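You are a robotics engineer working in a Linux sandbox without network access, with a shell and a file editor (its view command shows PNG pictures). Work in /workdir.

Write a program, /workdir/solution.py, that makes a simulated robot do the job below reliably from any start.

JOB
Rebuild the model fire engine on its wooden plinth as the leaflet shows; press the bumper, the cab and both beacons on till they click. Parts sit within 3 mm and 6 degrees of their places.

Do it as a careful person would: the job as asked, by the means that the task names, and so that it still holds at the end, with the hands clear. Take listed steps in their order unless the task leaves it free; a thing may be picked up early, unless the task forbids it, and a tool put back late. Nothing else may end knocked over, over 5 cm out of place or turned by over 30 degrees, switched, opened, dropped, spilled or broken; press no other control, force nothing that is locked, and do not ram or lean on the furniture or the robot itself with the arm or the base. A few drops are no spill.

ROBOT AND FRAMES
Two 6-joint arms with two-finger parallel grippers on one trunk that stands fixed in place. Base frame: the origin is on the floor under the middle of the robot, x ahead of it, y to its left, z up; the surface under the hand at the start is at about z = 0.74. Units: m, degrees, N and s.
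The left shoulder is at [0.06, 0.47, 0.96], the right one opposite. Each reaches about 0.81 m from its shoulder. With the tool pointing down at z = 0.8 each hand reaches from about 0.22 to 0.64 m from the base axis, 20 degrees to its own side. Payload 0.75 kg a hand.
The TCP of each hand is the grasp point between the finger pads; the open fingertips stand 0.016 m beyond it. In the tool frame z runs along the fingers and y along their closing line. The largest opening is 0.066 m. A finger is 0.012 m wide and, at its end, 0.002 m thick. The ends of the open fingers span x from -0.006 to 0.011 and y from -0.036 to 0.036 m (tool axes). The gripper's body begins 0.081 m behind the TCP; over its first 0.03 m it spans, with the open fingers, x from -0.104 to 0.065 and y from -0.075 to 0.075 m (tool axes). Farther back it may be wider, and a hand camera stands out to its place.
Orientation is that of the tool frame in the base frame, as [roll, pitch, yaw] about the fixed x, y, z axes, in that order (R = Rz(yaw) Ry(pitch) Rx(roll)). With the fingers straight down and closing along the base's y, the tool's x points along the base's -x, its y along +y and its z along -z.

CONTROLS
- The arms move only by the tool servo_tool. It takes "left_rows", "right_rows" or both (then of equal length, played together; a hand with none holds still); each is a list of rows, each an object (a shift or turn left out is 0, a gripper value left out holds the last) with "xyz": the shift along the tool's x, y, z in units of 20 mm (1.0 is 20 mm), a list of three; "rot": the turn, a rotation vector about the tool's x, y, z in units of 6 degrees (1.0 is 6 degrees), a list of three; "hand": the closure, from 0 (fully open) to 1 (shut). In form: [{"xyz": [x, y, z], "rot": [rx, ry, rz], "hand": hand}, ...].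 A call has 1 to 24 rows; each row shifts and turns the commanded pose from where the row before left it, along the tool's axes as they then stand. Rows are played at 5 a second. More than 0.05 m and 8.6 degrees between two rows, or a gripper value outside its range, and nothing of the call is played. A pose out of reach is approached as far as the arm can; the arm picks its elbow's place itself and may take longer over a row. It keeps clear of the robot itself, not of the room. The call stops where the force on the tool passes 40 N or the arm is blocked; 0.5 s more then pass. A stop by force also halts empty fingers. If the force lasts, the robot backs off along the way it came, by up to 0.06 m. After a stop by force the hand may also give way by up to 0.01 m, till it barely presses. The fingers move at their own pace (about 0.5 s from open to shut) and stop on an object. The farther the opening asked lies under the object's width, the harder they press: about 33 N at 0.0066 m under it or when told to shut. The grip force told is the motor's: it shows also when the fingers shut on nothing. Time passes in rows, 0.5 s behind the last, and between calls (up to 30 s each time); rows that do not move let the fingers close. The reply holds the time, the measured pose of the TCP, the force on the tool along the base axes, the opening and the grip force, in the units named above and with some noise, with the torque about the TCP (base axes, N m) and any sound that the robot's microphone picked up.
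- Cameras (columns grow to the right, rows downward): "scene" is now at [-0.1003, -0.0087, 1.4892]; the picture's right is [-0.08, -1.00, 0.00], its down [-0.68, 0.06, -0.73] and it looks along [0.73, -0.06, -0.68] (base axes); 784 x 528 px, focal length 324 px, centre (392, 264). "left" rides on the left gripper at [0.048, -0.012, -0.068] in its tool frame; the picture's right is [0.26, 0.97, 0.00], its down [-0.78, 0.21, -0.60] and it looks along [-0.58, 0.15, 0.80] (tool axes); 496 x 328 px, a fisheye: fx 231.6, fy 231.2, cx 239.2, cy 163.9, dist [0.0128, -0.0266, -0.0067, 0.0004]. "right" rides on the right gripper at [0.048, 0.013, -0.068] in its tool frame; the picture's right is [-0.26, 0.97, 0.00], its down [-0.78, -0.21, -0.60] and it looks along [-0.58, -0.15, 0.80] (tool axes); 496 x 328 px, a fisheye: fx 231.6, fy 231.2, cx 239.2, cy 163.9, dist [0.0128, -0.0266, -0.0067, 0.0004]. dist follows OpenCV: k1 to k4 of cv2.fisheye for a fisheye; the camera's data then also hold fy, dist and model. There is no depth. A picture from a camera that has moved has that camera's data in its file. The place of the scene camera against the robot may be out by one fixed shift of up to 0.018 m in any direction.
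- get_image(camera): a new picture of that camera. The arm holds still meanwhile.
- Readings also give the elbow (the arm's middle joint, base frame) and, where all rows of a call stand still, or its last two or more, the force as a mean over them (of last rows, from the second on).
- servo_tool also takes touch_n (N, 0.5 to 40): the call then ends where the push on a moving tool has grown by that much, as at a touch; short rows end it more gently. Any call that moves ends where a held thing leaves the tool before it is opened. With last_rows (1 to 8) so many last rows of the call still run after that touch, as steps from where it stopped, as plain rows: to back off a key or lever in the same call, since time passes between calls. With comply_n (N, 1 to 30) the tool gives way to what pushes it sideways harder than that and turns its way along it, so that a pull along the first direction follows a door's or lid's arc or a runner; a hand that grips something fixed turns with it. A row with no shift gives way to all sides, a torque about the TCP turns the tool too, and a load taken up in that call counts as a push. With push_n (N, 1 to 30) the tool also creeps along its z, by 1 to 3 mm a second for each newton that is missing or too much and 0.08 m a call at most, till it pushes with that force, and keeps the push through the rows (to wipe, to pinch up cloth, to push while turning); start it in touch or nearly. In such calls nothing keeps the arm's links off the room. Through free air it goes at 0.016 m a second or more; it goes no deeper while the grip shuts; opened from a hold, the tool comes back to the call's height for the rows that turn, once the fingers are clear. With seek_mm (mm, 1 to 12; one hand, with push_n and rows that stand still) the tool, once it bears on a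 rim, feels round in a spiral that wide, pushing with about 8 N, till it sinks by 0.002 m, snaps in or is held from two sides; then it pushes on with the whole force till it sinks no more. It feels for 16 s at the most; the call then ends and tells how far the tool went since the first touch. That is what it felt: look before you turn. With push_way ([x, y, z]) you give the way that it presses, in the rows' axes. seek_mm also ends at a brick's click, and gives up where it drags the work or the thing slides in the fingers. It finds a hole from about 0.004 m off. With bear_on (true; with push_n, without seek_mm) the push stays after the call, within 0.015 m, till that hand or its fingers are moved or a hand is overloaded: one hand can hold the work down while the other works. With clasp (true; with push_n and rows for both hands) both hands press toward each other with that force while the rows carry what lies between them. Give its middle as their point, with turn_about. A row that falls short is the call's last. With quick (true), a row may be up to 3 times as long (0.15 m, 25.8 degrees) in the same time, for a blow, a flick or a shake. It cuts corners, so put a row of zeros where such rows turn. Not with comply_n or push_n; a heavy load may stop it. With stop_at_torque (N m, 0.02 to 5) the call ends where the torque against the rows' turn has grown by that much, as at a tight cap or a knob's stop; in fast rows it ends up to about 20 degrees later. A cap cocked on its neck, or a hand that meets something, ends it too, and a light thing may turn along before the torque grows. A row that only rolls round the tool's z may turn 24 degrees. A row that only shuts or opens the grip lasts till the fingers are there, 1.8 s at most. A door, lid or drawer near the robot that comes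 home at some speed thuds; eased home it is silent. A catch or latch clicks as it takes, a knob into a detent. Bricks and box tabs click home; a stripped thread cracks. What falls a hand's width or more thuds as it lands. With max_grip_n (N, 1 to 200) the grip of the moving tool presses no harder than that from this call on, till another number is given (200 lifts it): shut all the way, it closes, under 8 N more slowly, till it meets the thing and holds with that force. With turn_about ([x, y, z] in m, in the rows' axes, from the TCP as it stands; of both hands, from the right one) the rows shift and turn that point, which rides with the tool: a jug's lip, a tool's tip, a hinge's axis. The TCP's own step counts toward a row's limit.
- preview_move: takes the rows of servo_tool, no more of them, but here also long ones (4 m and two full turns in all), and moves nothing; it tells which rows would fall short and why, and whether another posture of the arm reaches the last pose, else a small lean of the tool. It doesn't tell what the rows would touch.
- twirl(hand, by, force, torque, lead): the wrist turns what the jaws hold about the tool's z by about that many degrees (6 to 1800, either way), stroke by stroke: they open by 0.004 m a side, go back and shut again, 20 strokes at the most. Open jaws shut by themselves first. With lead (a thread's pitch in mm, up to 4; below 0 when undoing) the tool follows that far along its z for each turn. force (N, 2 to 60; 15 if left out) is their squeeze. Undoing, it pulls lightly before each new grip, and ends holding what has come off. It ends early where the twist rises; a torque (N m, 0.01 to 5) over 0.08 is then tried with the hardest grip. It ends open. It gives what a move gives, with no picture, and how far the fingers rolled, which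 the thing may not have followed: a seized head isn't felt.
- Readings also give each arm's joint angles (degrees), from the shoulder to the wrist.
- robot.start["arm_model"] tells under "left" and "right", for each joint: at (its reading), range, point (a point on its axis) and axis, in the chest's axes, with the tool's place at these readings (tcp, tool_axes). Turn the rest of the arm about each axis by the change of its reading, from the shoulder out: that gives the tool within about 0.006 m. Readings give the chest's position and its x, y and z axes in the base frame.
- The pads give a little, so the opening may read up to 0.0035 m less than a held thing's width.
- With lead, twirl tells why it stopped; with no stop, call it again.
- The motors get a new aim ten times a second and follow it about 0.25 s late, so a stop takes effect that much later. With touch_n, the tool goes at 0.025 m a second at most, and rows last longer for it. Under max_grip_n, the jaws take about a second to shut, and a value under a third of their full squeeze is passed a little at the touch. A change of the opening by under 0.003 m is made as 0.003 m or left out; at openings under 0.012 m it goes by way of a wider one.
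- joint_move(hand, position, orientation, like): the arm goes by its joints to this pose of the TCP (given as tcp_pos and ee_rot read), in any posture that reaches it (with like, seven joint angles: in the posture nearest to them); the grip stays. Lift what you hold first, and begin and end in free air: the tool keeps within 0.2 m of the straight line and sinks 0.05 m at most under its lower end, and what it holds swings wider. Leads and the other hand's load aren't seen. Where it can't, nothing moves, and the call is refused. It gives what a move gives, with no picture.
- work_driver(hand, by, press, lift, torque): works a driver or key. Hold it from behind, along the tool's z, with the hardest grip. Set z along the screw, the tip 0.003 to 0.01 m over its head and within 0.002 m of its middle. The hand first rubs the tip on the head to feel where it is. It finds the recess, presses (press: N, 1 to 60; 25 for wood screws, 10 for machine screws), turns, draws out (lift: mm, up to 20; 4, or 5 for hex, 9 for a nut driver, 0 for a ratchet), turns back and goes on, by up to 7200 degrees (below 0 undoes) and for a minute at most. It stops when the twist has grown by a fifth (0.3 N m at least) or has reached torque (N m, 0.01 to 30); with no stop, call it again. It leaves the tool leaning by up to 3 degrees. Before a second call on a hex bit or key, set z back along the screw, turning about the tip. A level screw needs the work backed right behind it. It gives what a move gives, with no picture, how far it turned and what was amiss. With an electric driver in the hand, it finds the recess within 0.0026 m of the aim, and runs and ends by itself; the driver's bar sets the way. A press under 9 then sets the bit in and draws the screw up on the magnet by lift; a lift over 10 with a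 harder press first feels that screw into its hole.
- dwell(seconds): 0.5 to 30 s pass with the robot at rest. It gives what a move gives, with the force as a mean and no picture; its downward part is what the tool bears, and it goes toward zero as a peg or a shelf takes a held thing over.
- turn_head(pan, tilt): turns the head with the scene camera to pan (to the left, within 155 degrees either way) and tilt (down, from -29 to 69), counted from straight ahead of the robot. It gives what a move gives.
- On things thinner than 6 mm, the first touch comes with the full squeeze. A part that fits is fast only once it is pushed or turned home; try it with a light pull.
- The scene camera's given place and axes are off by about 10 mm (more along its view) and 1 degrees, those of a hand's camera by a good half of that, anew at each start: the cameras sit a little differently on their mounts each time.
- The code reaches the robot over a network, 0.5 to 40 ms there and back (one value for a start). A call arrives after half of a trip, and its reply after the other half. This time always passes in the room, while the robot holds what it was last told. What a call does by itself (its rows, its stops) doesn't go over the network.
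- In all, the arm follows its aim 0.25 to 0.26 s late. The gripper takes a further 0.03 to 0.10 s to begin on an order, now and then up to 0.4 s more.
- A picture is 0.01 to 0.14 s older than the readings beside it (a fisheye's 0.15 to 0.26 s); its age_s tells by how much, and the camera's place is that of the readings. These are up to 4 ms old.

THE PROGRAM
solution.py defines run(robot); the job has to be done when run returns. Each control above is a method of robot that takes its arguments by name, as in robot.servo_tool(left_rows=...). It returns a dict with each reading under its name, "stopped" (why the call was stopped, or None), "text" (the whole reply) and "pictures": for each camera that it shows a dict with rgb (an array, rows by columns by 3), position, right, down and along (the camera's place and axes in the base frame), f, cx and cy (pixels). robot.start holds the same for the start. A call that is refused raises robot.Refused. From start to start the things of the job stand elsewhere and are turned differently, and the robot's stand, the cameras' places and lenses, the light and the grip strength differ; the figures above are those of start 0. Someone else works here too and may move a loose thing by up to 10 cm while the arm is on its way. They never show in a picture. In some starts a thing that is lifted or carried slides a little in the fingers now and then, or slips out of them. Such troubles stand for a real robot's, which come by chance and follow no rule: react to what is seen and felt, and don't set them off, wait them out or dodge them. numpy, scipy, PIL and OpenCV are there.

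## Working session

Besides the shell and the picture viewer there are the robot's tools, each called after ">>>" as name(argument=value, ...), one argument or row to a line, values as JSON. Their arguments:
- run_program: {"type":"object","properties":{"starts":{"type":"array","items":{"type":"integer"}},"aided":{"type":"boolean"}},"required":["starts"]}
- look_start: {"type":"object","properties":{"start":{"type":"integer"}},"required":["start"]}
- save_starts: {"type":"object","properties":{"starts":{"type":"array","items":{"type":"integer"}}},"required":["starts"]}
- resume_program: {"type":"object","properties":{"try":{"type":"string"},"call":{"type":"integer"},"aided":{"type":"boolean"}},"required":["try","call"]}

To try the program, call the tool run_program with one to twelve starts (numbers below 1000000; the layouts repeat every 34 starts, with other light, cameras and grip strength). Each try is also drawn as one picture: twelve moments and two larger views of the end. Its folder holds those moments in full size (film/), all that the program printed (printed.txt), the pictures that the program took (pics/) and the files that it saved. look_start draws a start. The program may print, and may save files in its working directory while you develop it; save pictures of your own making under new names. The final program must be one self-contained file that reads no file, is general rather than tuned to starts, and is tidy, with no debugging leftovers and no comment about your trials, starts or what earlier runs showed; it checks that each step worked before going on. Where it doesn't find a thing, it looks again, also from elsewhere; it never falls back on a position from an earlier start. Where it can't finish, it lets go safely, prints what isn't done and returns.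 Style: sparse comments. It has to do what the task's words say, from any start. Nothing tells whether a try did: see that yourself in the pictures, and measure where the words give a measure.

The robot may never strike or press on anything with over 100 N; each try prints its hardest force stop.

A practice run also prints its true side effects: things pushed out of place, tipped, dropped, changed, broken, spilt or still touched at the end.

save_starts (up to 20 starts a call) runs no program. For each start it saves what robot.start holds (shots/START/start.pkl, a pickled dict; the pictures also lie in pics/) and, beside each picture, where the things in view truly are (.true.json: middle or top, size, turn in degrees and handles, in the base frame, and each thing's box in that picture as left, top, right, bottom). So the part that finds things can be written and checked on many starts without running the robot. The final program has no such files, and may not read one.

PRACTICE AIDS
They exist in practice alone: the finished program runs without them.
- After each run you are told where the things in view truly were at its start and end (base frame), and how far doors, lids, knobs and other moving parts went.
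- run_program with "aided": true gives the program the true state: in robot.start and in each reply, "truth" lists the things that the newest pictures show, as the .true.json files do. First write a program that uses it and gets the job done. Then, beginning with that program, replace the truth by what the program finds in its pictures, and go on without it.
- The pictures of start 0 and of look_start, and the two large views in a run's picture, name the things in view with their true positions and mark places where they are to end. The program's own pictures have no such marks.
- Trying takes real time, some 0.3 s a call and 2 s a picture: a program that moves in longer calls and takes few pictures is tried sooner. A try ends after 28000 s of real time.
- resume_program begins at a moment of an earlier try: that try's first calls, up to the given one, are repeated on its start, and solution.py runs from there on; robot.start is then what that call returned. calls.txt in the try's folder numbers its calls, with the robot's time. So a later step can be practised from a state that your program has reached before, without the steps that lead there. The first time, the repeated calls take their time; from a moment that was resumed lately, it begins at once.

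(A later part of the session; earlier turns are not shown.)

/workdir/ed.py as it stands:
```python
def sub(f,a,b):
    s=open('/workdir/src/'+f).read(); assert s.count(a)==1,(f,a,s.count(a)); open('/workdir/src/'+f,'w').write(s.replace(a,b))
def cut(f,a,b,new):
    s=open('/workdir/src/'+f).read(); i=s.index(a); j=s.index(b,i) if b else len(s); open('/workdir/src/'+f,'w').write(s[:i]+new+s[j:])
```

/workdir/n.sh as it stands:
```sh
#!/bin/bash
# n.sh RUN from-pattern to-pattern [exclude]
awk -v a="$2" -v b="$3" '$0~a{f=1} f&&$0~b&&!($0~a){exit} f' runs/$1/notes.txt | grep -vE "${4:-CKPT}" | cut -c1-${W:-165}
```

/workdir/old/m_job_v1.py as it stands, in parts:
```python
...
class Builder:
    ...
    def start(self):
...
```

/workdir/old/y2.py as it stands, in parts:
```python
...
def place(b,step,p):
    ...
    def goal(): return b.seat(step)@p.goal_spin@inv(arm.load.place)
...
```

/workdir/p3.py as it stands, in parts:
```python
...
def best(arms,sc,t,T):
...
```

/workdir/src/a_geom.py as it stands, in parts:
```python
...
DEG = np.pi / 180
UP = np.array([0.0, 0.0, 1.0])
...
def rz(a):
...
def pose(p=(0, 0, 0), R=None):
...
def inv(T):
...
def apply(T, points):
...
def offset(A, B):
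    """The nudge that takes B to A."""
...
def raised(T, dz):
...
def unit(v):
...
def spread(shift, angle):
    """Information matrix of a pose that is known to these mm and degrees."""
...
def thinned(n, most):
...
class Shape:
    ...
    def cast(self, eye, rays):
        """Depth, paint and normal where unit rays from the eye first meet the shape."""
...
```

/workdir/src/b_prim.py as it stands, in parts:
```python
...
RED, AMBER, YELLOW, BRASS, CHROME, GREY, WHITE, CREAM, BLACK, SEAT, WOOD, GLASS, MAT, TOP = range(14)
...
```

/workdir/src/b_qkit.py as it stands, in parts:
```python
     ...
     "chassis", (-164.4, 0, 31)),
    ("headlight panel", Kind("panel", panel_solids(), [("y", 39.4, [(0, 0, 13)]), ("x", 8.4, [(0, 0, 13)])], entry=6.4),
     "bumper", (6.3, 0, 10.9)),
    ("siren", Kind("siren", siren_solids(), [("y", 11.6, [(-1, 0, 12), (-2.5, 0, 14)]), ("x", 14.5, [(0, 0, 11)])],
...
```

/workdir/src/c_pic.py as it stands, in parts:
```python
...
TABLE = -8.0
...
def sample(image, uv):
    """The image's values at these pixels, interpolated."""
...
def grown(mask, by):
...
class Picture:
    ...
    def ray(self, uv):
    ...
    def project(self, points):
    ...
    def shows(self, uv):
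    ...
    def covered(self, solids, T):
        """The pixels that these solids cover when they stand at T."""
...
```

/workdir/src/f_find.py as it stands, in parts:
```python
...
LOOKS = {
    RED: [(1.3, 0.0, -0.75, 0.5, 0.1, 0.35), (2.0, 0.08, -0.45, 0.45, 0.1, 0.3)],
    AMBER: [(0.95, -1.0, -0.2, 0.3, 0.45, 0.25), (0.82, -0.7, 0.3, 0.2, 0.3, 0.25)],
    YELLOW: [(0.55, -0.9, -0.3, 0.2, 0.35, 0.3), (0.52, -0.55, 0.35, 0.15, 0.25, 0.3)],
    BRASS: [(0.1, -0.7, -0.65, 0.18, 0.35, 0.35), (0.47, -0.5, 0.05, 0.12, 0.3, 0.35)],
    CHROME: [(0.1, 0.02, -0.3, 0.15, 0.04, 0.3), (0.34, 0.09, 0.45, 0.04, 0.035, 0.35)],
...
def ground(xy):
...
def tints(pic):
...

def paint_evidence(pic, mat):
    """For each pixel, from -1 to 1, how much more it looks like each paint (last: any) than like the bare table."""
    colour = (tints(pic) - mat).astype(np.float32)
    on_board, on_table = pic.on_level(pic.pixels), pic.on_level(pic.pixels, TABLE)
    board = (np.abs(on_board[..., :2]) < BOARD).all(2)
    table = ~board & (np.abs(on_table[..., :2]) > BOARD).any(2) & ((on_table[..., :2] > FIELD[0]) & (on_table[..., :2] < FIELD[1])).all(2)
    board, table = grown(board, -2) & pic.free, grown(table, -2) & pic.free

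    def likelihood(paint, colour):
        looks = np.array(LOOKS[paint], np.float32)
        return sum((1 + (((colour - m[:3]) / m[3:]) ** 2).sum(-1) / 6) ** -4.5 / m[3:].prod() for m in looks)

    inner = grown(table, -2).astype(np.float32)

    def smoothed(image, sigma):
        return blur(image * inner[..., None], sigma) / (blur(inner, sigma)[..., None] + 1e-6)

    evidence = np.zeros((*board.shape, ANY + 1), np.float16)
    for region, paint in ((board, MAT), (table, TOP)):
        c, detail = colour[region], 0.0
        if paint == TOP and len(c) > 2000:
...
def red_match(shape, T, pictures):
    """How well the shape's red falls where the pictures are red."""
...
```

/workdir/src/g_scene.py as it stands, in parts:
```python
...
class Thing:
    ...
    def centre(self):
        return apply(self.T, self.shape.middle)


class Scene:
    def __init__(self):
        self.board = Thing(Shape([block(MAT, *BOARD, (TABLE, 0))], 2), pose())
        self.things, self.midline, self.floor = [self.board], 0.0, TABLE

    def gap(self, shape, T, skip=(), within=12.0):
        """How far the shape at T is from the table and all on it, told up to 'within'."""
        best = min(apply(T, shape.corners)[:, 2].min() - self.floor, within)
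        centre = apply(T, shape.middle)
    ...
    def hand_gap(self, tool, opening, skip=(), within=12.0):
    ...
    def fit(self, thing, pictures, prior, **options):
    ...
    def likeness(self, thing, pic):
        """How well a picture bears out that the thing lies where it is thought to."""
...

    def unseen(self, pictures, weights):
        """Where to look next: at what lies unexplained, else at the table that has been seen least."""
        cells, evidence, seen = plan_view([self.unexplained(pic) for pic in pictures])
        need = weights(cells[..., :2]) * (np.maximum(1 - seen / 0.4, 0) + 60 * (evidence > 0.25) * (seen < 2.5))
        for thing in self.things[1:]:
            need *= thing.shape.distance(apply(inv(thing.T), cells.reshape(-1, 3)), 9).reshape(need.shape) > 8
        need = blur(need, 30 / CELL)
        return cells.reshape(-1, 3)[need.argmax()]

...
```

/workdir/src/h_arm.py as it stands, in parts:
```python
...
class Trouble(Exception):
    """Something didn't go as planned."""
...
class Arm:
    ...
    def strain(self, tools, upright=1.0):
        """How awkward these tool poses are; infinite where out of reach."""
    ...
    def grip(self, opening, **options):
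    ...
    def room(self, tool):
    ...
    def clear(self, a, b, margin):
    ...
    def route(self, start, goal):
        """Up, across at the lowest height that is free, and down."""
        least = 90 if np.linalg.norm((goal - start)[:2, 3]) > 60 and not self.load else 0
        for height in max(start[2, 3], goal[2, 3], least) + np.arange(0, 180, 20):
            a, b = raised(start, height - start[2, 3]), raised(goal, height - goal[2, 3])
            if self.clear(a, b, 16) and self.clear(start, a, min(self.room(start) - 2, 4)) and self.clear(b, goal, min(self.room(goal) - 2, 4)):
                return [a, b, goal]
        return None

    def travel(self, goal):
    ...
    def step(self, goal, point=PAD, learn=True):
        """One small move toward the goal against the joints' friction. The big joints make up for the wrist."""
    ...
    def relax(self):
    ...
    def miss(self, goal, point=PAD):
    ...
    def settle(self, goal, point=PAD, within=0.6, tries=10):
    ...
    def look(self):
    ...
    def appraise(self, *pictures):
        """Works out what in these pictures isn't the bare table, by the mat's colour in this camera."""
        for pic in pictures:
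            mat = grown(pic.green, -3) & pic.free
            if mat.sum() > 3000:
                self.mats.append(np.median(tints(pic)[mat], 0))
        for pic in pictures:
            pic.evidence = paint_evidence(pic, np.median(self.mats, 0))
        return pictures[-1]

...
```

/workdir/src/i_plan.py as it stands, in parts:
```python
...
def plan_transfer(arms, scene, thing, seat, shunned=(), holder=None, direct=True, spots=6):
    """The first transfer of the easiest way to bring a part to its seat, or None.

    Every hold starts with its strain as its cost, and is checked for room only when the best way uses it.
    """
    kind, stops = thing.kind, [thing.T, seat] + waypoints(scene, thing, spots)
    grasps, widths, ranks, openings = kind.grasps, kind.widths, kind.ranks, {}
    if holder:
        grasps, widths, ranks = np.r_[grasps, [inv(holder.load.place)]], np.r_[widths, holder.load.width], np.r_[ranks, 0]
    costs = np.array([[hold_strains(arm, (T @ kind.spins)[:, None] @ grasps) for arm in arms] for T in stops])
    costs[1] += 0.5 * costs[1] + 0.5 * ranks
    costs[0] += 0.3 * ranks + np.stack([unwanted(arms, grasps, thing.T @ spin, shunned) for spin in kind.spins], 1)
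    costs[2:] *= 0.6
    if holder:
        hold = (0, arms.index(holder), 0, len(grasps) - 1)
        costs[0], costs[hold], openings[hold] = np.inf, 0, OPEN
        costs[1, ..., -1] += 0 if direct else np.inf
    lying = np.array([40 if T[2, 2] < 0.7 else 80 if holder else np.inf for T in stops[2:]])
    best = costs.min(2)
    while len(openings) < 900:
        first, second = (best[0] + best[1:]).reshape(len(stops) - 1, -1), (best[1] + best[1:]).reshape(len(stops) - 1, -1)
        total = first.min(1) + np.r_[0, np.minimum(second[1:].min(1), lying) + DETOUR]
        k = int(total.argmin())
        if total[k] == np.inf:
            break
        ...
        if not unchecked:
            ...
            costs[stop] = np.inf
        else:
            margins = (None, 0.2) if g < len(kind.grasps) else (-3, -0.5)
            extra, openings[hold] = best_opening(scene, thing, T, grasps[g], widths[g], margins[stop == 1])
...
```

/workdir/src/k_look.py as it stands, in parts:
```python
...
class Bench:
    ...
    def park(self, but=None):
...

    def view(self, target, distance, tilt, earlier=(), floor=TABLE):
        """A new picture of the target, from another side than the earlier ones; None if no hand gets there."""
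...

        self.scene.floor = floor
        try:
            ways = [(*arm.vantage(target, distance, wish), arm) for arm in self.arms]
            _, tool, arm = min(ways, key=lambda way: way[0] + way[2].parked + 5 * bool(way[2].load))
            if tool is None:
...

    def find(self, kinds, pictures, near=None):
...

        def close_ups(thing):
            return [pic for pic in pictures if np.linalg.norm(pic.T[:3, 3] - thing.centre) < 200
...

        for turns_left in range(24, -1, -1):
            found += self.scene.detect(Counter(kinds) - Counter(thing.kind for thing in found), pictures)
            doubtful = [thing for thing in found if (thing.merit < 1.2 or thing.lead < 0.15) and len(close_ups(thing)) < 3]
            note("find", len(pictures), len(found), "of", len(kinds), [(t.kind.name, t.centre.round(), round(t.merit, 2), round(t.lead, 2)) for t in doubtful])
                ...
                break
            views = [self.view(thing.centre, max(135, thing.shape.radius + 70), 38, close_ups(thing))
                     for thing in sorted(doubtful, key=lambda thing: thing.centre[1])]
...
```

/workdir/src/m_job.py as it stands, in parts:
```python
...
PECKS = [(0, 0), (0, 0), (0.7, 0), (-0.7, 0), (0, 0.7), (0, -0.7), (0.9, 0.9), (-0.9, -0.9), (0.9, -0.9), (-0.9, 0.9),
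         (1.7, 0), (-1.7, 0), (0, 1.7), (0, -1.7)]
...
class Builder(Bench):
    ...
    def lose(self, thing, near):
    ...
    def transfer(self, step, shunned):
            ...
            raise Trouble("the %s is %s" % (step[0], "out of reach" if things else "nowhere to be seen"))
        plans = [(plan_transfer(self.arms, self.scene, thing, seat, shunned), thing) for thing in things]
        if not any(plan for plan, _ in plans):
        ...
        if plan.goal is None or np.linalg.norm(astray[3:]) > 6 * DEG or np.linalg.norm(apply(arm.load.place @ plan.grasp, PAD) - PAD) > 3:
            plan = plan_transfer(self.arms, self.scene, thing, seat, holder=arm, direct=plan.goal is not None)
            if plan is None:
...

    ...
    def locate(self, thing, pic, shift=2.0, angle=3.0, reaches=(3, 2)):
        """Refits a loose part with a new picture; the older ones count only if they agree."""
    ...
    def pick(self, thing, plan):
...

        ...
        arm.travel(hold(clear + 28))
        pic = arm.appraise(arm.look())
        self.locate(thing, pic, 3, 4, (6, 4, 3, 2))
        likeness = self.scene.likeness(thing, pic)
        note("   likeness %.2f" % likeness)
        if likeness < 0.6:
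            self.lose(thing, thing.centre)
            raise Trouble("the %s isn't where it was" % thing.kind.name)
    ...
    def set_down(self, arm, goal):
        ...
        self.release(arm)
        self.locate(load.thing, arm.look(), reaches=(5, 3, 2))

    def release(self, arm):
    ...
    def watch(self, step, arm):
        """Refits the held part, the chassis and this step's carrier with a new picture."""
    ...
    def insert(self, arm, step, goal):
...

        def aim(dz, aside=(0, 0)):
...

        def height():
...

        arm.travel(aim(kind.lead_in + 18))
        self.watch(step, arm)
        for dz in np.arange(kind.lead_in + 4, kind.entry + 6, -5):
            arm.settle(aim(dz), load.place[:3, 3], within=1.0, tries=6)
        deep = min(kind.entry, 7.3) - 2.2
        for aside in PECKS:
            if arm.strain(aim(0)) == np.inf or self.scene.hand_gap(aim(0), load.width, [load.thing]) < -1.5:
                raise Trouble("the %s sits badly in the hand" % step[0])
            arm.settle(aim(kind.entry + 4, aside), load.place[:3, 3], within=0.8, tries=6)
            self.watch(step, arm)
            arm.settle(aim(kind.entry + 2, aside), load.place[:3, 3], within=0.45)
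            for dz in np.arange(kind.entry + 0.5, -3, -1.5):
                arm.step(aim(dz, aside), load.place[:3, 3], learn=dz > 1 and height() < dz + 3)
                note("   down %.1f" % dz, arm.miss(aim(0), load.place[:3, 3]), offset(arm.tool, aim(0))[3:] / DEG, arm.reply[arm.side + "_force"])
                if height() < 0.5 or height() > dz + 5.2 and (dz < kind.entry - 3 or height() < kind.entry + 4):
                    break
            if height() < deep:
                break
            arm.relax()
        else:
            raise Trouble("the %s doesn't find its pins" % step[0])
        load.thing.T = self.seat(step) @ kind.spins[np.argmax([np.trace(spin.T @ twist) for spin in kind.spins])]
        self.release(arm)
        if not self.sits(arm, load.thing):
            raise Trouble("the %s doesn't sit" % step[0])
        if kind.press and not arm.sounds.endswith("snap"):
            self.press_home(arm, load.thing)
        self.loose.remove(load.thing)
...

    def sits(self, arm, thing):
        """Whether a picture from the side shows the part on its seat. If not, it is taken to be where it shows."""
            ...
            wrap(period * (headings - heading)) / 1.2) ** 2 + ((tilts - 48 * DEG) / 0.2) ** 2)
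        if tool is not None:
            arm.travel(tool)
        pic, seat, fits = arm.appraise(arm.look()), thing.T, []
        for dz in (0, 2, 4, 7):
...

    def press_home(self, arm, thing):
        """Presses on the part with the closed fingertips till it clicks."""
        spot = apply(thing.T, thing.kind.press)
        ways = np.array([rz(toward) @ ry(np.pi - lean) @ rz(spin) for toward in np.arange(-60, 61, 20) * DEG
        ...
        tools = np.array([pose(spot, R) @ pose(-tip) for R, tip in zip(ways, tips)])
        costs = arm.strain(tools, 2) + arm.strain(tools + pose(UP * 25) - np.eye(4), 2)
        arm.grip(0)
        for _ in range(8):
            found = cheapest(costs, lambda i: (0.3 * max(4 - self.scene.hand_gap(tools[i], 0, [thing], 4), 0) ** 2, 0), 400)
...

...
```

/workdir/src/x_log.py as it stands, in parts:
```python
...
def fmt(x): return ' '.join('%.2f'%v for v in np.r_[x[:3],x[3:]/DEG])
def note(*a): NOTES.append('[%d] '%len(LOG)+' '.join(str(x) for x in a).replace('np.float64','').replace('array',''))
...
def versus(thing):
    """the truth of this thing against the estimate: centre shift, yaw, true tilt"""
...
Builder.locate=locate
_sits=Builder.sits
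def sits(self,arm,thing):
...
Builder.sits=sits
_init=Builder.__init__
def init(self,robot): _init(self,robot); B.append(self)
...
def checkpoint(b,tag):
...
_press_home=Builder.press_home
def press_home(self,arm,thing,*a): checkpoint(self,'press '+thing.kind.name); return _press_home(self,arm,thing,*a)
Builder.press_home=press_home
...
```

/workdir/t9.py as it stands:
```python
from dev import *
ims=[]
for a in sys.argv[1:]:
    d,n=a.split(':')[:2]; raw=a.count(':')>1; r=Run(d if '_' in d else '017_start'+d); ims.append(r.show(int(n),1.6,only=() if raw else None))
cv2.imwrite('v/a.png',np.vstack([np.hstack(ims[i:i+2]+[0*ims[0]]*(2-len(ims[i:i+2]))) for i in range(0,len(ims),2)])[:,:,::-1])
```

View /workdir/v/a.png

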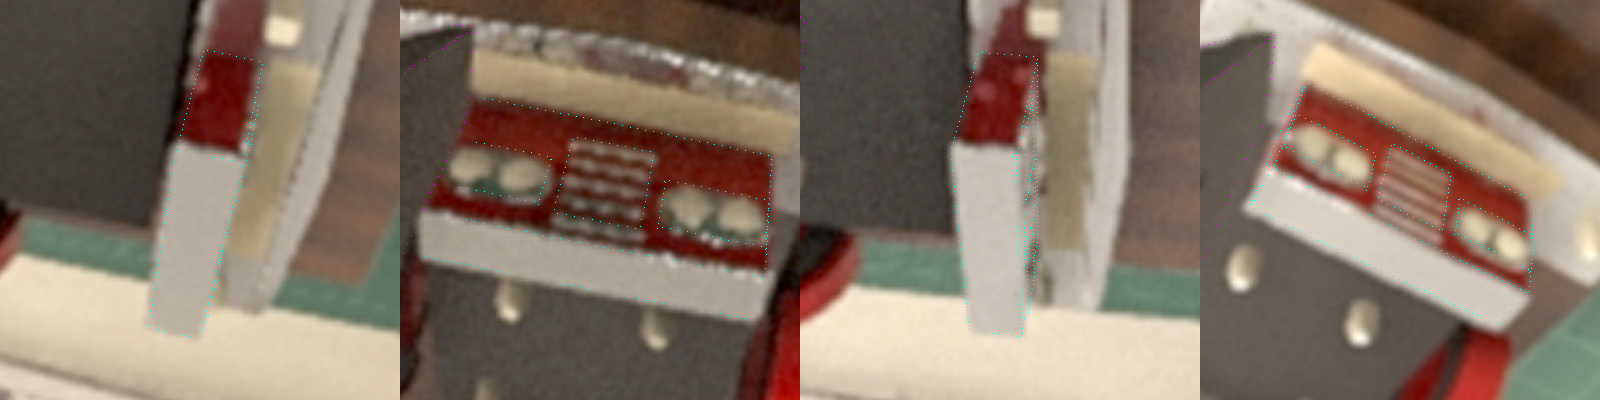

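```bash
cd /workdir && python3 u4.py 018_start35 018_start38 | cut -c1-190; grep -E "PRESS|>>|TROUBLE" runs/018_start35/notes.txt runs/018_start38/notes.txt | cut -d: -f2- | cut -c1-170; W=150 ./n.sh 018_start35 'PLAN cab' 'PLAN left' 'settle|CKPT|press|down|follow' | head -24
```

```text
35 bumper 6.5 9.0 5.9 5.4 4.6 4.5 4.4|11N 1 True  [-0.6  0.   1.6] y
35 panel 8.0 4.9 3.2 1.9 0.3|3N 1 True  [-0.6 -0.1  0.5] y
35 siren 6.0 4.0 3.9 3.1 2.9 2.6 -1.6|9N 1 True  [-0.4 -0.8  0.8] y
35 bell 8.1 6.2 6.2 5.5 3.9 2.7 1.5|6N 1 True  [-1.  -0.2  0.9] y
35 interior 10.2 5.9 5.8 2.9 -0.2|4N 1 True  [-0.1 -1.   0.4] y
35 cab the cab  18.5 18.4 18.4 18.5|20N ; 18.9 18.8 18.4 18.3|20N ; 18.4 18.2 18.1 18.1|19N ; 17.9 17.4 17.3 17.1|13N 14 None 
35 cab 19.0 18.9 18.9 18.9|9N ; 18.2 18.3 18.2 17.8|19N ; 17.4 17.7 17.8 18.2|19N ; 4.5 9.0 6.8 6.8 6.8 1.0 2.2 4.3|6N 5 True  [ 0.4 -0.5  1.2] y
35 beacon 6.4 6.0 5.7 2.3 1.0 1.0 0.7|9N 1 True  [ 0.6 -0.8  1.8] y
35 beacon 9.2 5.4 4.8 4.4 4.3 4.1 3.9|8N 1 True  [-31.7  -0.1   0.8
35 cover 6.2 3.1 5.5 4.8 2.8 2.3 1.3 1.2|10N 1 True  [ 0.4 -0.8  0.2] y
35 cradle 8.8 9.2 6.0 5.9 5.8 5.8|10N ; 6.3 6.0 6.0 6.1 6.0 5.9|12N ; 10.9 5.7 6.3 5.7 5.8 5.8|6N ; 8.9 6.8 5.9 2.4 0.8 0.3|3N 4 True  [ 1.2 -0.5  0.4] y
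35 ladder 8.5 5.5 5.7 3.6 0.2|3N 1 True  [ 1.1 -0.1  0.2] y
35 locker 9.2 5.2 5.2 2.0 0.4|4N 1 True  [0.8 0.  0.4] yaw 
35 turret 8.9 7.1 6.9 6.7 6.4 6.2|10N ; 8.9 6.1 4.4 2.0 2.3 0.3|1N 2 True  [ 0.3 -0.3 -0.5] y
35 main boom 13.4 12.7 11.9 9.8 7.2 4.2 3.8 1.1 1.9 0.7 0.8|8N 1 True  [1.  0.5 0.1] yaw 
35 basket boom 9.0 9.1 7.1 2.8 3.1 1.0 1.0 1.0|8N 1 True  [1.2 0.7 1. ] yaw 
35 basket 8.7 7.3 4.2 1.1 1.4 1.3 1.2|6N 1 True  [0.6 0.1 1. ] yaw 
38 bumper 9.1 7.6 6.8 5.3 5.3 5.2 5.1|11N 1 True  [-0.3 -0.3  1.7] y
38 panel 10.2 6.6 5.2 4.8 4.8 4.6 4.5|11N ; 6.8 7.0 5.3 5.3 5.3 5.5|11N ; 8.6 5.3 5.5 5.4 5.3 5.4|9N ; 7.6 5.8 4.6 4.1 1.5 -0.9|8N 4 True  [-0.2 -1.2  0.6] y
38 siren 7.5 4.7 4.8 4.5 4.5 4.4|12N ; 5.5 6.3 5.0 4.9 4.9 4.4|12N ; 6.8 6.6 5.0 4.9 4.8 4.8|12N ; 6.0 6.0 6.0 3.6 3.5 2.7 1.9|11N 8 True  [-79.5 -64.8 -44. 
38 bell 7.9 7.5 4.6 4.5 4.1 0.1|9N 1 True  [-1.6  1.   1. ] y
38 interior 7.7 6.7 5.1 1.5 0.8 0.3|4N 1 True  [ 0.1 -1.3  0.5] y
38 cab 8.1 8.5 3.8 3.9 1.3 1.2 1.3 1.2|5N 1 True  [ 0.3 -2.2  1.2] y
38 beacon 8.6 5.1 4.6 3.2 2.3 0.8 0.8|4N 1 True  [ 0.6 -0.8  1.8] y
38 beacon 7.7 4.8 5.1 4.2 1.5 1.0 0.9|3N 1 True  [-31.9  -0.6   0.7
38 cover 6.4 6.8 6.7 6.2 6.2 6.2|7N ; 10.7 9.7 6.8 4.4 2.7 1.1 0.3|4N 2 True  [ 0.4 -0.1  0.2] y
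38 cradle 10.0 5.1 4.9 2.8 2.1 -1.0|4N 1 True  [-0.2 -0.4  0.4] y
38 ladder 7.8 7.0 2.9 3.5 2.3 0.1|1N 1 True  [ 0.5 -0.1  0.2] y
38 locker 8.2 5.8 5.2 1.6 1.7 0.6 0.4|2N 1 True  [ 0.3 -0.7  0.5] y
38 turret 8.7 5.9 5.5 5.0 2.0 0.6 0.5|5N 1 True  [ 0.  -0.3 -0.4] y
38 main boom 13.9 12.1 10.1 9.1 5.6 5.8 4.3 1.7 1.5 0.9 0.9|4N 1 True  [ 0.5 -0.4  0.2] y
38 basket boom 7.6 5.8 5.7 0.9 2.7 1.0 0.8 0.6|9N 1 True  [ 0.7 -0.2  1.1] y
38 basket 6.9 4.8 4.8 3.4 3.2 -0.4|7N 1 True  [-0.   0.2  1.1] y
[186]    PRESS bumper [ 0.31 -0.26 -0.91] [-0.64 -0.77  0.  ] 3.1
[206]    >> servo_tool None ['heard: snap']
[438] TROUBLE bell the bell isn't where it was
[492] TROUBLE bell the bell isn't where it was
[532] TROUBLE bell the bell sits badly in the hand
[1118] TROUBLE cab the cab doesn't find its pins
[1267]    >> servo_tool stopped in row 1 (left hand): the force on the tool passed its limit at 40 N (the readings are from after the  []
[1334]    PRESS cab [ 0.38 -0.32 -0.87] [-0.64 -0.77  0.  ] 5.9
[1358]    >> servo_tool None ['heard: snap']
[1424]    PRESS beacon [ 0.38 -0.32 -0.87] [-0.64 -0.77  0.  ] 4.6
[1448]    >> servo_tool None ['heard: snap']
[1516]    PRESS beacon [ 0.45 -0.38 -0.81] [-0.64 -0.77  0.  ] 6.7
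[1541]    >> servo_tool None ['heard: snap']
[217]    PRESS bumper [ 0.24 -0.2  -0.95] [ 0.43  0.9  -0.08] 1.6
[232]    >> servo_tool None ['heard: snap']
[366] TROUBLE siren the grip on the siren missed
[593] TROUBLE bell the bell isn't where it was
[798]    PRESS cab [ 0.31 -0.26 -0.91] [ 0.64  0.77 -0.  ] 3.4
[817]    >> servo_tool None ['heard: snap']
[874]    PRESS beacon [ 0.31 -0.26 -0.91] [ 0.64  0.77 -0.  ] 2.7
[891]    >> servo_tool None ['heard: snap']
[953]    PRESS beacon [ 0.31 -0.26 -0.91] [-0.64 -0.77  0.  ] 4.0
[972]    >> servo_tool None ['heard: snap']
[731] PLAN cab left cost 10.1 width 57.4 opening 66.0 [-95.64 413.06  30.2 ] -> [ 72.26 113.37  36.03] True [ 0.64  0.31 -0.71]
[735]    locate 96 -0.19 -0.10 0.00 -0.01 -0.00 -0.22 share 0.62 TRUTH [ 0.  -0.9  0. ] yaw 1 tilt 0/0
[735]    likeness 1.65
[745]    locate 97 -0.02 0.06 0.00 -0.00 -0.00 -0.02 share 0.68 TRUTH [ 0.  -0.9  0. ] yaw 1 tilt 0/0
[764]    gripped 57.4 26.1
[766]    held 98 0.24 0.37 0.30 0.03 -0.16 -0.45 0.75
[767]    astray -0.32 0.05 -0.41 0.03 -0.27 0.12 [-0.21  0.14 -0.26]
[772]    in hand 99 0.22 -0.03 -0.47 0.06 0.32 -0.24 width 57.4 TRUTH [-0.1  0.  -0.1] yaw 0 tilt 1/0
[772]    watch chassis -0.32 -0.31 0.00 -0.00 -0.00 -0.09 0.78
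[804]    in hand 100 -0.07 -0.03 -0.00 0.04 0.03 -0.10 width 57.4 TRUTH [-0.1 -0.1 -0.1] yaw -1 tilt 1/1
[804]    watch chassis 0.08 -0.35 -0.00 -0.01 0.00 -0.05 0.76
[827]    in hand 101 -0.07 -0.01 0.02 0.08 -0.04 0.01 width 57.4 TRUTH [ 0.1 -0.3  0.1] yaw -0 tilt 1/1
[827]    watch chassis 0.24 -0.03 -0.00 0.00 -0.00 -0.01 0.69
[850]    in hand 102 -0.13 0.02 0.01 0.06 0.01 0.13 width 57.1 TRUTH [-0.6 -0.   0.5] yaw -0 tilt 2/1
[850]    watch chassis 0.08 0.12 0.00 0.00 -0.00 -0.01 0.66
[873]    in hand 103 -0.06 -0.01 -0.01 -0.01 0.05 0.06 width 57.1 TRUTH [ 0.1 -0.   0.4] yaw -0 tilt 2/1
[873]    watch chassis -0.00 0.03 -0.00 -0.00 -0.00 -0.01 0.71
[896]    in hand 104 -0.06 -0.05 -0.20 -0.02 -0.19 -0.02 width 57.1 TRUTH [ 0.  -0.9  0.6] yaw -0 tilt 2/2
[896]    watch chassis 0.10 -0.06 -0.00 -0.00 -0.00 -0.08 0.73
[919]    in hand 105 -0.02 -0.00 -0.23 0.07 -0.30 0.08 width 57.1 TRUTH [-0.1 -0.7  0.6] yaw 0 tilt 2/1
[919]    watch chassis 0.19 -0.11 -0.00 0.00 -0.00 -0.03 0.69
[942]    in hand 106 -0.34 0.01 0.26 0.04 0.05 0.10 width 57.4 TRUTH [-0.2  0.3  1.8] yaw 0 tilt 5/2
[942]    watch chassis -0.07 0.00 -0.00 0.00 -0.00 0.03 0.66
[965]    in hand 107 -0.28 -0.01 0.01 0.02 -0.67 0.09 width 57.4 TRUTH [0.7 0.3 1.4] yaw 1 tilt 5/1
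```

```bash
cd /workdir && awk -F'[][]' '$2>=770 && $2<=832 || $2>=1150 && $2<=1312' runs/018_start35/notes.txt | grep -vE "follow|CKPT|locate" | cut -c1-170 | awk 'NR<=14 || /^\[1[123]/' | head -52; python3 t9.py 018_start35:100 018_start35:101
```

```text
[772]    in hand 99 0.22 -0.03 -0.47 0.06 0.32 -0.24 width 57.4 TRUTH [-0.1  0.  -0.1] yaw 0 tilt 1/0
[772]    watch chassis -0.32 -0.31 0.00 -0.00 -0.00 -0.09 0.78
[778]    settle False 6 [ 1.33  1.69 14.15] -> [-1.65 -0.02 -3.43] [ 0.07  0.04 -0.12] trim [ 0.19  0.19 -0.01 -0.27  0.19 -0.06]
[796]    settle False 6 [0.31 0.33 4.34] -> [ 1.79 -3.44  3.13] [ 0.08 -0.57 -0.13] trim [ 0.03 -0.34  0.2  -0.18 -0.32  0.07]
[802]    settle False 6 [ 1.79 -3.44  8.83] -> [ 3.79 -2.78  7.81] [-0.92 -0.96  0.01] trim [ 0.01  0.3   1.    0.61 -0.29 -0.66]
[804]    in hand 100 -0.07 -0.03 -0.00 0.04 0.03 -0.10 width 57.4 TRUTH [-0.1 -0.1 -0.1] yaw -1 tilt 1/1
[804]    watch chassis 0.08 -0.35 -0.00 -0.01 0.00 -0.05 0.76
[814]    settle False 10 [ 3.45 -2.22  9.9 ] -> [ 3.58 -1.99  9.1 ] [-0.66 -1.92 -0.95] trim [ 0.02  1.    0.99  1.    0.66 -1.  ]
[815]    down 7.8 [ 3.57 -2.23 18.53] [-1.02 -1.56 -0.71] [15.9, -7.1, 17.2]
[816]    down 6.3 [ 3.55 -2.01 18.4 ] [-0.82 -1.64 -0.93] [-15.2, 7.8, 16.3]
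[817]    down 4.8 [ 3.56 -2.19 18.38] [-0.82 -1.63 -1.02] [-5.3, 3.2, 19.4]
[818]    down 3.3 [ 3.58 -2.36 18.49] [-0.88 -1.38 -0.61] [-16.0, 9.4, 19.7]
[825]    settle False 6 [ 3.51 -2.48  8.06] -> [ 2.42 -1.78  7.46] [-0.51 -0.96 -0.3 ] trim [ 0.11  1.    1.    1.    0.73 -1.  ]
[827]    in hand 101 -0.07 -0.01 0.02 0.08 -0.04 0.01 width 57.4 TRUTH [ 0.1 -0.3  0.1] yaw -0 tilt 1/1
[1168]    gripped 57.4 26.4
[1170]    held 119 -0.04 0.03 -0.11 0.07 0.14 0.25 0.74
[1171]    astray 0.20 0.22 0.20 0.14 0.44 -0.16 [ 0.01  0.19 -0.04]
[1174]    in hand 120 -0.17 -0.05 -0.85 0.07 -0.46 -0.33 width 57.4 TRUTH [ 0.2 -0.8  0.1] yaw 0 tilt 1/1
[1174]    watch chassis 0.99 -0.10 -0.00 0.00 0.01 0.06 0.67
[1180]    settle False 6 [-2.25  2.6   9.  ] -> [ 1.7  -0.34  5.95] [ 0.02 -0.03  0.56] trim [-0.   -0.52  0.72 -0.09 -0.16 -0.16]
[1186]    settle False 6 [ 1.7  -0.34 10.95] -> [-0.01  0.97 -1.76] [ 0.13 -0.06 -0.07] trim [ 0.01 -0.23 -0.11 -0.27  0.16 -0.42]
[1198]    settle False 6 [ 0.35 -0.49  6.22] -> [ 2.34 -1.12  3.29] [-0.18 -0.52  0.06] trim [-0.16 -0.96  1.   -0.49 -0.86  0.42]
[1204]    settle False 6 [ 2.34 -1.12  8.99] -> [ 5.38 -3.19  8.33] [-0.79 -1.4  -0.15] trim [-0.17 -1.    1.   -0.8  -1.    0.63]
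[1206]    in hand 121 0.01 0.00 -0.01 0.09 0.03 0.01 width 57.4 TRUTH [-0.1 -1.2 -0.1] yaw -1 tilt 2/2
[1206]    watch chassis 0.34 -0.11 -0.00 -0.00 -0.00 -0.20 0.71
[1216]    settle False 10 [ 4.3  -2.74  9.97] -> [ 5.16 -3.42  9.89] [-1.09 -1.47 -0.22] trim [-0.12 -0.96  1.   -0.68 -0.78  0.72]
[1217]    down 7.8 [ 5.42 -3.9  19.  ] [-1.26 -1.27  0.06] [18.2, -6.6, 7.9]
[1218]    down 6.3 [ 5.27 -3.64 18.89] [-1.09 -1.48 -0.03] [-16.7, 8.9, 5.5]
[1219]    down 4.8 [ 5.39 -3.85 18.91] [-1.2  -1.53 -0.15] [13.1, -4.1, 8.9]
[1220]    down 3.3 [ 5.39 -3.85 18.91] [-1.2  -1.53 -0.15] [5.4, -0.6, 9.3]
[1227]    settle False 6 [ 5.04 -3.83  8.1 ] -> [ 3.13 -2.28  7.66] [-0.68 -0.73  0.12] trim [-0.11 -0.61  1.    0.05 -0.39 -0.14]
[1229]    in hand 122 0.01 -0.01 -0.00 0.04 0.00 -0.06 width 57.4 TRUTH [-0.3 -0.6  0. ] yaw -1 tilt 1/1
[1229]    watch chassis 0.17 -0.07 -0.00 -0.01 -0.00 -0.15 0.74
[1239]    settle False 10 [ 2.63 -2.25  9.86] -> [ 4.09 -3.6   8.81] [-0.42 -1.82 -0.62] trim [ 0.2   0.78  1.    0.79 -0.33 -0.4 ]
[1240]    down 7.8 [ 4.22 -3.74 18.2 ] [-0.48 -1.56 -0.39] [-16.1, 8.6, 16.5]
[1241]    down 6.3 [ 4.36 -3.94 18.28] [-1.19 -1.4  -0.48] [12.2, -5.1, 17.3]
[1242]    down 4.8 [ 4.22 -4.34 18.21] [-1.37 -1.26 -0.24] [-18.5, 10.2, 18.1]
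[1243]    down 3.3 [ 4.24 -4.54 17.83] [-1.33 -1.59 -0.29] [13.0, -4.4, 18.7]
[1250]    settle False 6 [ 3.78 -4.85  7.01] -> [ 4.18 -1.61  7.85] [-0.18 -1.07 -0.13] trim [ 0.46  0.35  1.    0.96 -0.41 -0.55]
[1252]    in hand 123 -0.09 -0.02 -0.01 0.01 0.10 -0.03 width 57.1 TRUTH [ 0.1 -0.1  0.5] yaw -0 tilt 2/1
[1252]    watch chassis 0.27 -0.04 -0.00 -0.01 0.00 -0.07 0.75
[1262]    settle False 10 [ 3.22 -1.41  9.42] -> [ 4.08 -2.22  8.14] [-0.87 -1.49 -0.18] trim [ 0.37  1.    1.    1.    0.09 -0.93]
[1263]    down 7.8 [ 4.92 -2.2  17.45] [-0.73 -1.36 -0.2 ] [-14.5, 6.5, 15.2]
[1264]    down 6.3 [ 5.28 -2.47 17.7 ] [-0.89 -1.13 -0.29] [-16.2, 8.3, 17.4]
[1265]    down 4.8 [ 5.56 -3.01 17.79] [-0.94 -0.88 -0.05] [12.1, -5.0, 18.8]
[1266]    down 3.3 [ 5.14 -2.73 18.16] [-0.64 -0.98  0.01] [8.6, -3.5, 10.3]
[1267]    >> servo_tool stopped in row 1 (left hand): the force on the tool passed its limit at 40 N (the readings are from after the  []
[1274]    settle False 6 [ 7.45  0.08 13.72] -> [3.26 0.7  7.2 ] [-0.32 -0.48  0.09] trim [-0.21  1.    1.    0.33 -0.24 -0.29]
[1276]    in hand 124 0.00 -0.01 0.00 0.05 -0.03 0.03 width 57.1 TRUTH [ 0.4 -0.3  0.6] yaw -0 tilt 2/1
[1276]    watch chassis 0.06 0.01 -0.00 -0.01 -0.00 -0.04 0.72
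[1286]    settle False 10 [3.02 0.68 9.27] -> [ 3.11 -2.22  9.12] [-0.91 -0.57  0.09] trim [-0.45  1.    1.    0.31 -0.01 -0.29]
[1287]    down 7.8 [ 2.4  -2.35 18.33] [-0.91 -0.58  0.28] [10.4, -2.3, 8.5]
```

View /workdir/v/a.png

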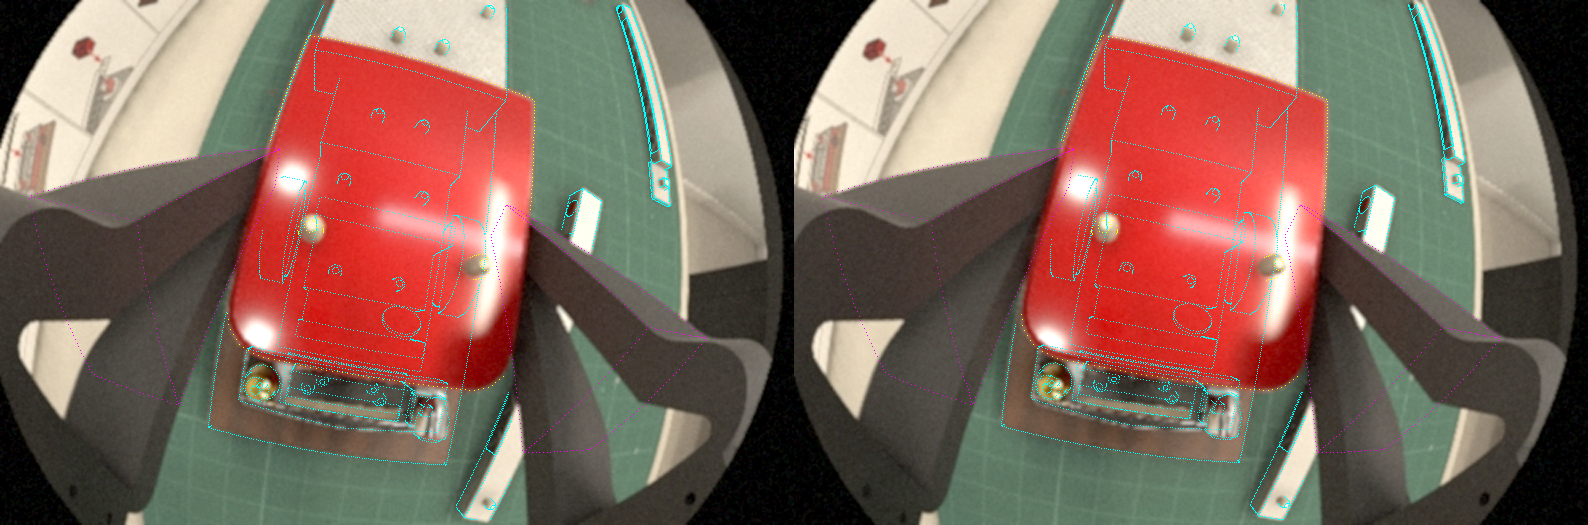

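```bash
cd /workdir && python3 - <<'EOF'
from ed import *
# routes
cut('h_arm.py','        for height in max(start[2, 3], goal[2, 3], least)','        return None','''        for margin, height in itertools.product((16, 7), max(start[2, 3], goal[2, 3], least) + np.arange(0, 180, 20)):
            a, b = raised(start, height - start[2, 3]), raised(goal, height - goal[2, 3])
            if self.clear(a, b, margin) and all(self.clear(low, high, min(self.room(low) - 2, 4)) for low, high in ((start, a), (goal, b))):
                return [a, b, goal]
''')
sub('h_arm.py','''            pic.evidence = paint_evidence(pic, np.median(self.mats, 0))''','''            pic.mat = np.median(self.mats, 0)
            pic.evidence = paint_evidence(pic)''')
sub('f_find.py','''def paint_evidence(pic, mat):''','''def likelihood(paint, colour):
    looks = np.array(LOOKS[paint], np.float32)
    return sum((1 + (((colour - m[:3]) / m[3:]) ** 2).sum(-1) / 6) ** -4.5 / m[3:].prod() for m in looks)


def paint_evidence(pic):''')
sub('f_find.py','(tints(pic) - mat)','(tints(pic) - pic.mat)')
cut('f_find.py','\n    def likelihood(paint, colour):','    inner = grown(table','')
sub('g_scene.py','''    def unseen(self''','''    def favours(self, pic, thing, A, B=None):
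        """From -1 to 1, how much better the picture's colours suit the thing at A than at B, or than its absence."""
        places = [T for T in (A, B) if T is not None]
        cover = np.any([pic.covered(thing.shape.solids, T) for T in places], 0) & pic.free
        uv, eye = pic.pixels[cover][thinned(cover.sum(), 1500)], pic.T[:3, 3]
        rays = pic.ray(uv) @ pic.T[:3, :3].T

        def over(shape, T, depths, paints):
            depth, paint, _ = shape.cast(apply(inv(T), eye), rays @ T[:3, :3])
            return np.minimum(depth, depths), np.where(depth < depths, paint, paints)

        behind = np.full(len(uv), np.inf), np.full(len(uv), TOP)
        for other in self.things:
            behind = behind if other is thing else over(other.shape, other.T, *behind)
        a, b = ((behind if T is None else over(thing.shape, T, *behind))[1] for T in (A, B))
        i = np.flatnonzero((a != b) & (np.minimum(a, b) >= 0))
        colour = sample(tints(pic), uv) - pic.mat
        logs = np.log([likelihood(paint, colour) + 0.3 for paint in LOOKS])
        return np.tanh((logs[a[i], i] - logs[b[i], i]) / 3).sum() / (len(i) + 10)

    def unseen(self''')
sub('g_scene.py','''        return apply(self.T, self.shape.middle)
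''','''        return apply(self.T, self.shape.middle)

    @property
    def doubtful(self):
        return self.merit < 1.2 or self.lead < 0.15

    @property
    def length(self):
        """The direction of its longer side, or nothing for a round thing."""
        return self.T[:3, self.shape.size[:2].argmax()] * (np.ptp(self.shape.size[:2]) > 1)
''')
sub('b_qkit.py','''("x", 8.4, [(0, 0, 13)])], entry=6.4),''','''("x", 8.4, [(0, 0, 13)])],
                             entry=6.4, mistakes=[pose(R=rz(np.pi))]),''')
# looking
cut('k_look.py','    def view(self','        self.scene.floor = floor','''    def view(self, target, distance, tilt, earlier=(), floor=TABLE, across=(0, 0, 0)):
        """A new picture of the target, across this direction and unlike the earlier ones; None if no hand gets there."""
        def wish(headings, tilts):
            sight = np.c_[np.cos(headings) * np.sin(tilts), np.sin(headings) * np.sin(tilts), -np.cos(tilts)]
            return ((tilts - tilt * DEG) / 0.25) ** 2 + 12 * (sight @ across) ** 2 + sum(
                4 * np.exp(4 * (sight @ unit(target - pic.T[:3, 3]) - 1)) for pic in earlier)

''')
sub('k_look.py','''key=lambda way: way[0] + way[2].parked + 5 * bool(way[2].load))''','''key=lambda way: way[0] + 2 * way[2].parked + 5 * bool(way[2].load))''')
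cut('k_look.py','        def close_ups(thing):','        for turns_left','''        def sights(thing, distance=200, central=0.95):
            return [pic for pic in pictures if np.linalg.norm(pic.T[:3, 3] - thing.centre) < distance
                    and pic.shows(pic.project(thing.centre)) and pic.T[:3, 2] @ unit(thing.centre - pic.T[:3, 3]) > central]

''')
sub('k_look.py','''if (thing.merit < 1.2 or thing.lead < 0.15) and len(close_ups(thing)) < 3]''','''if len(sights(thing)) < 3 * thing.doubtful + (thing.lead < 0.08)
                        or len(sights(thing, 350, 0.7)) < 3]''')
sub('k_look.py','''max(135, thing.shape.radius + 70), 38, close_ups(thing))''','''max(125, thing.shape.radius + 70), 42, sights(thing), across=thing.length)''')
sub('k_look.py','''                if tool is not None:
                    arm.travel(tool)
                    pictures.append(arm.look())''','''                if tool is not None and arm.route(arm.tool, tool):
                    arm.travel(tool)
                    pictures.append(arm.look())''')
# planning
sub('i_plan.py','''    if holder:
        grasps, widths, ranks = np.r_''','''    if thing.T[2, 2] < 0.7:
        grasps, widths, ranks = np.r_[grasps, grasps @ pose((0, 0, -3.5))], np.r_[widths, widths], np.r_[ranks, ranks + 2]
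    if holder:
        grasps, widths, ranks = np.r_''')
sub('i_plan.py','''        costs[1, ..., -1] += 0 if direct else np.inf
''','''        costs[1, ..., -1] += 0 if direct else np.inf
''')
sub('i_plan.py','margins = (None, 0.2) if g < len(kind.grasps) else (-3, -0.5)','margins = (-3, -0.5) if holder and g == len(grasps) - 1 else (None, 0.2)')
sub('i_plan.py','''    while len(openings) < 900:
        first, second = (best[0] + best[1:]).reshape(len(stops) - 1, -1), (best[1] + best[1:]).reshape(len(stops) - 1, -1)
        total = first.min(1) + np.r_[0, np.minimum''','''    while len(openings) < 900:
        first, second = ((best[end] + best[1:]).reshape(len(stops) - 1, -1) for end in (0, 1))
        total = first.min(1) + np.r_[0 if direct else np.inf, np.minimum''')
sub('i_plan.py','''        costs[1, ..., -1] += 0 if direct else np.inf
''','')
# job
sub('m_job.py','''plans = [(plan_transfer(self.arms, self.scene, thing, seat, shunned), thing) for thing in things]''','''plans = [(plan_transfer(self.arms, self.scene, thing, seat, shunned, direct=thing.lead > 0.1 or not ground(thing.centre)), thing)
                 for thing in things]''')
sub('m_job.py','holder=arm, direct=plan.goal is not None)','holder=arm, direct=plan.final)')
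sub('m_job.py','''        self.locate(load.thing, arm.look(), reaches=(5, 3, 2))
''','''        pic = arm.appraise(arm.look())
        self.locate(load.thing, pic, reaches=(5, 3, 2))
        note("   set down, likeness %.2f" % self.scene.likeness(load.thing, pic))
        if load.thing.doubtful or self.scene.likeness(load.thing, pic) < 1.1:
            self.lose(load.thing, load.thing.centre)
''')
cut('m_job.py','        arm.travel(aim(kind.lead_in + 18))','        load.thing.T = self.seat(step) @ kind.spins','''        arm.travel(aim(kind.lead_in + 18))
        self.watch(step, arm)
        level = kind.lead_in - 2
        for aside in PECKS:
            if arm.strain(aim(0)) == np.inf or self.scene.hand_gap(aim(0), load.width, [load.thing]) < -1.5:
                raise Trouble("the %s sits badly in the hand" % step[0])
            arm.settle(aim(level + 2, aside), load.place[:3, 3], within=0.8, tries=6)
            self.watch(step, arm)
            arm.settle(aim(level, aside), load.place[:3, 3], within=0.45)
            for dz in np.arange(level - 1.5, -3, -1.5):
                arm.step(aim(dz, aside), load.place[:3, 3], learn=dz > 1 and height() < dz + 3)
                note("   down %.1f" % dz, arm.miss(aim(0), load.place[:3, 3]), offset(arm.tool, aim(0))[3:] / DEG, arm.reply[arm.side + "_force"])
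                if height() < 0.5 or height() > dz + 5.2 and dz < level - 5:
                    break
            if height() < min(kind.entry, 7.3) - 2.2:
                break
            level = max(height(), kind.entry) + 2
            arm.relax()
        else:
            raise Trouble("the %s doesn't find its pins" % step[0])
''')
sub('m_job.py','''        if not self.sits(arm, load.thing):
            raise Trouble("the %s doesn't sit" % step[0])
''','''        self.inspect(load.thing)
''')
cut('m_job.py','    def sits(self','    def press_home','''    def inspect(self, thing):
        """Checks from the side that a part is down on its seat and the right way round."""
        pic = self.view(thing.centre, max(110, thing.shape.radius + 30), 48, across=thing.length)
        if pic is None:
            return
        seat, fits = thing.T, []
        for T in [raised(seat, 0.8), raised(seat, 7.3)] + [seat @ mistake for mistake in thing.kind.mistakes]:
            thing.T = T
            T, _, share = self.scene.fit(thing, [pic], spread(np.array([0.4, 0.4, 0.9]), 1), reaches=(3, 2))
            fits.append((share + red_match(thing.shape, T, [pic]) + self.scene.favours(pic, thing, T, fits[0][1] if fits else T), T))
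        merit, thing.T = max(fits, key=lambda fit: fit[0])
        note("   SITS", thing.kind.name, pic.n, fmt(offset(fits[0][1], seat)), [round(fit[0] - fits[0][0], 2) for fit in fits[1:]], "there %.2f" % self.scene.favours(pic, thing, thing.T))
        if self.scene.favours(pic, thing, thing.T) < -0.05:
            self.lose(thing, thing.centre)
            raise Trouble("the %s has fallen off" % thing.kind.name)
        if merit > fits[0][0] + 0.4:
            raise Trouble("the %s doesn't sit" % thing.kind.name)
        thing.T = seat

''')
sub('m_job.py','''    def press_home(self, arm, thing):
        """Presses on the part with the closed fingertips till it clicks."""
''','''    def press_home(self, thing):
        """Presses on the part with closed fingertips till it clicks."""
''')
sub('m_job.py','''        if kind.press and not arm.sounds.endswith("snap"):
            self.press_home(arm, load.thing)''','''        if kind.press and not arm.sounds.endswith("snap"):
            self.press_home(load.thing)''')
sub('m_job.py','''        costs = arm.strain(tools, 2) + arm.strain(tools + pose(UP * 25) - np.eye(4), 2)
        arm.grip(0)
''','''        options = [(arm.strain(tools, 2) + arm.strain(tools + pose(UP * 25) - np.eye(4), 2), arm) for arm in self.arms]
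        costs, arm = min(options, key=lambda option: option[0].min() + option[1].parked)
        self.park(but=arm)
        arm.sounds = ""
        arm.grip(0)
''')
cut('x_log.py','_sits=Builder.sits','_init=Builder.__init__','''_inspect=Builder.inspect
def inspect(self,thing):
    ok=False
    try: _inspect(self,thing); ok=True
    finally: note('   RESULT',thing.kind.name,self.robot.n,ok,versus(thing))
Builder.inspect=inspect
''')
sub('x_log.py',"def press_home(self,arm,thing,*a): checkpoint(self,'press '+thing.kind.name); return _press_home(self,arm,thing,*a)","def press_home(self,thing): checkpoint(self,'press '+thing.kind.name); return _press_home(self,thing)")
EOF
sed -n 1,60p fake2.py | cut -c1-220; cat p5.py | cut -c1-200
```

```text
# dry run with the scene given: checks the job code for slips of the pen
import sys; src=open('/workdir/fake.py').read().replace('run(Fake(int(sys.argv[1])))',''); exec(src)
import os; sys.path.insert(0,'/workdir'); os.chdir('/workdir'); import lay
W,P=lay.layout(int(sys.argv[1])); os.chdir('/tmp/fk'); real=ns['Scene'].detect; calls=[]
def detect(self,kinds,pics):
    calls.append(1); out=[]
    if len(calls)==2: return []
    for n,k,*_ in STEPS+[('chassis',CHASSIS)]:
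        if list(Counter(kinds).elements()).count(k)>[t.kind for t in out].count(k):
            t=Thing(k.shape,resting(k.shape,P.get(n,pose((-100,30*len(out)-300,0)))),k); t.lead=1 if len(calls)>3 or n!='siren' else 0; out.append(t); self.things.append(t)
    return out
ns['Scene'].detect=detect; ns['Scene'].likeness=lambda *a:1.; ns['fit_shape']=lambda shape,T,*a,**k:(T,np.eye(6),.8)
_g=ns['Arm'].grip
def grip(self,o,**k):
    r=_g(self,o,**k)
    if k: w=float(NOTES[max(i for i,n in enumerate(NOTES) if 'PLAN' in n)].split('width ')[1].split()[0]); self.width=w; self.robot.robot.r[self.side+'_gripper_width']=w/1000
    return r
ns['Arm'].grip=grip; ns['stiction']=lambda q:np.zeros(6)
run(Fake(int(sys.argv[1])))
from p2 import *
class Ld: pass
for s in map(int,sys.argv[1:]):
    W,P,sc,arms,parts=setup(s); sc.midline=W[1,3]; seats={'chassis':P['chassis']}; out=[]; t0=time.time(); tm=0
    e=sc.things[1]
    while min(gap_between(t.shape,t.T,e.shape,e.T,30) for t in parts.values())<20:
        e.T=e.T@pose((2,-5*np.sign(sum(t.centre[1] for t in parts.values() if gap_between(t.shape,t.T,e.shape,e.T,30)<20)),0))
    for n,k,c,at in STEPS:
        seats[n]=seats[c]@pose(at)
        if n not in parts: parts[n]=Thing(k.shape,seats[n],k); sc.things.append(parts[n]); continue
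        t=parts[n]; txt=''; t1=time.time(); seat=reachable_seat(arms,sc,t,seats[n]); p=None; i=1
        if seat is None: txt='NOSEAT'
        elif seat[2,2]<.999: txt='tip%.0f '%(np.arccos(seat[2,2])/DEG)
        for i in range(3) if seat is not None else ():
            lean=lambda T:np.arccos(-(T@p.grasp)[2,2])/DEG
            p=plan_transfer(arms,sc,t,seat)
            if p is None:
                p=plan_fetch(arms,sc,t)
                if p is None: txt+='NONE%s'%t.centre[:2].round(); break
                y=p.grasp[:3,1]; txt+='fetch %s%.0f(lean %.0f roll %.0f yaw %.0f w %.0f/%.0f) '%(p.arm.side[0],p.cost,lean(t.T),np.arcsin(abs(y[2]))/DEG,np.arctan2(*sorted(np.abs(y[:2])))/DEG,p.width,
                a=p.arm; a.load=Ld(); a.load.place=inv(p.grasp); a.load.width=p.width; p=plan_transfer(arms,sc,t,seat,holder=a,direct=False); a.load=None
                if p is None: txt+='NOREST'; break
            txt+='%s%.0f(%.0f>%.0f)'%(p.arm.side[0].upper(),p.cost,lean(t.T@p.spin),lean(p.goal)); t.T=p.goal
            if p.final: break
        t.T=seats[n]; tm=max(tm,time.time()-t1)
        if p is None or p.cost>9 or 'f' in txt or 'tip' in txt or i>1: out.append(n+':'+txt)
        elif i: out.append(n[:3]+'2')
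    print(s,'t=%.0f/%.0f'%(time.time()-t0,tm),'; '.join(out),flush=True)
```

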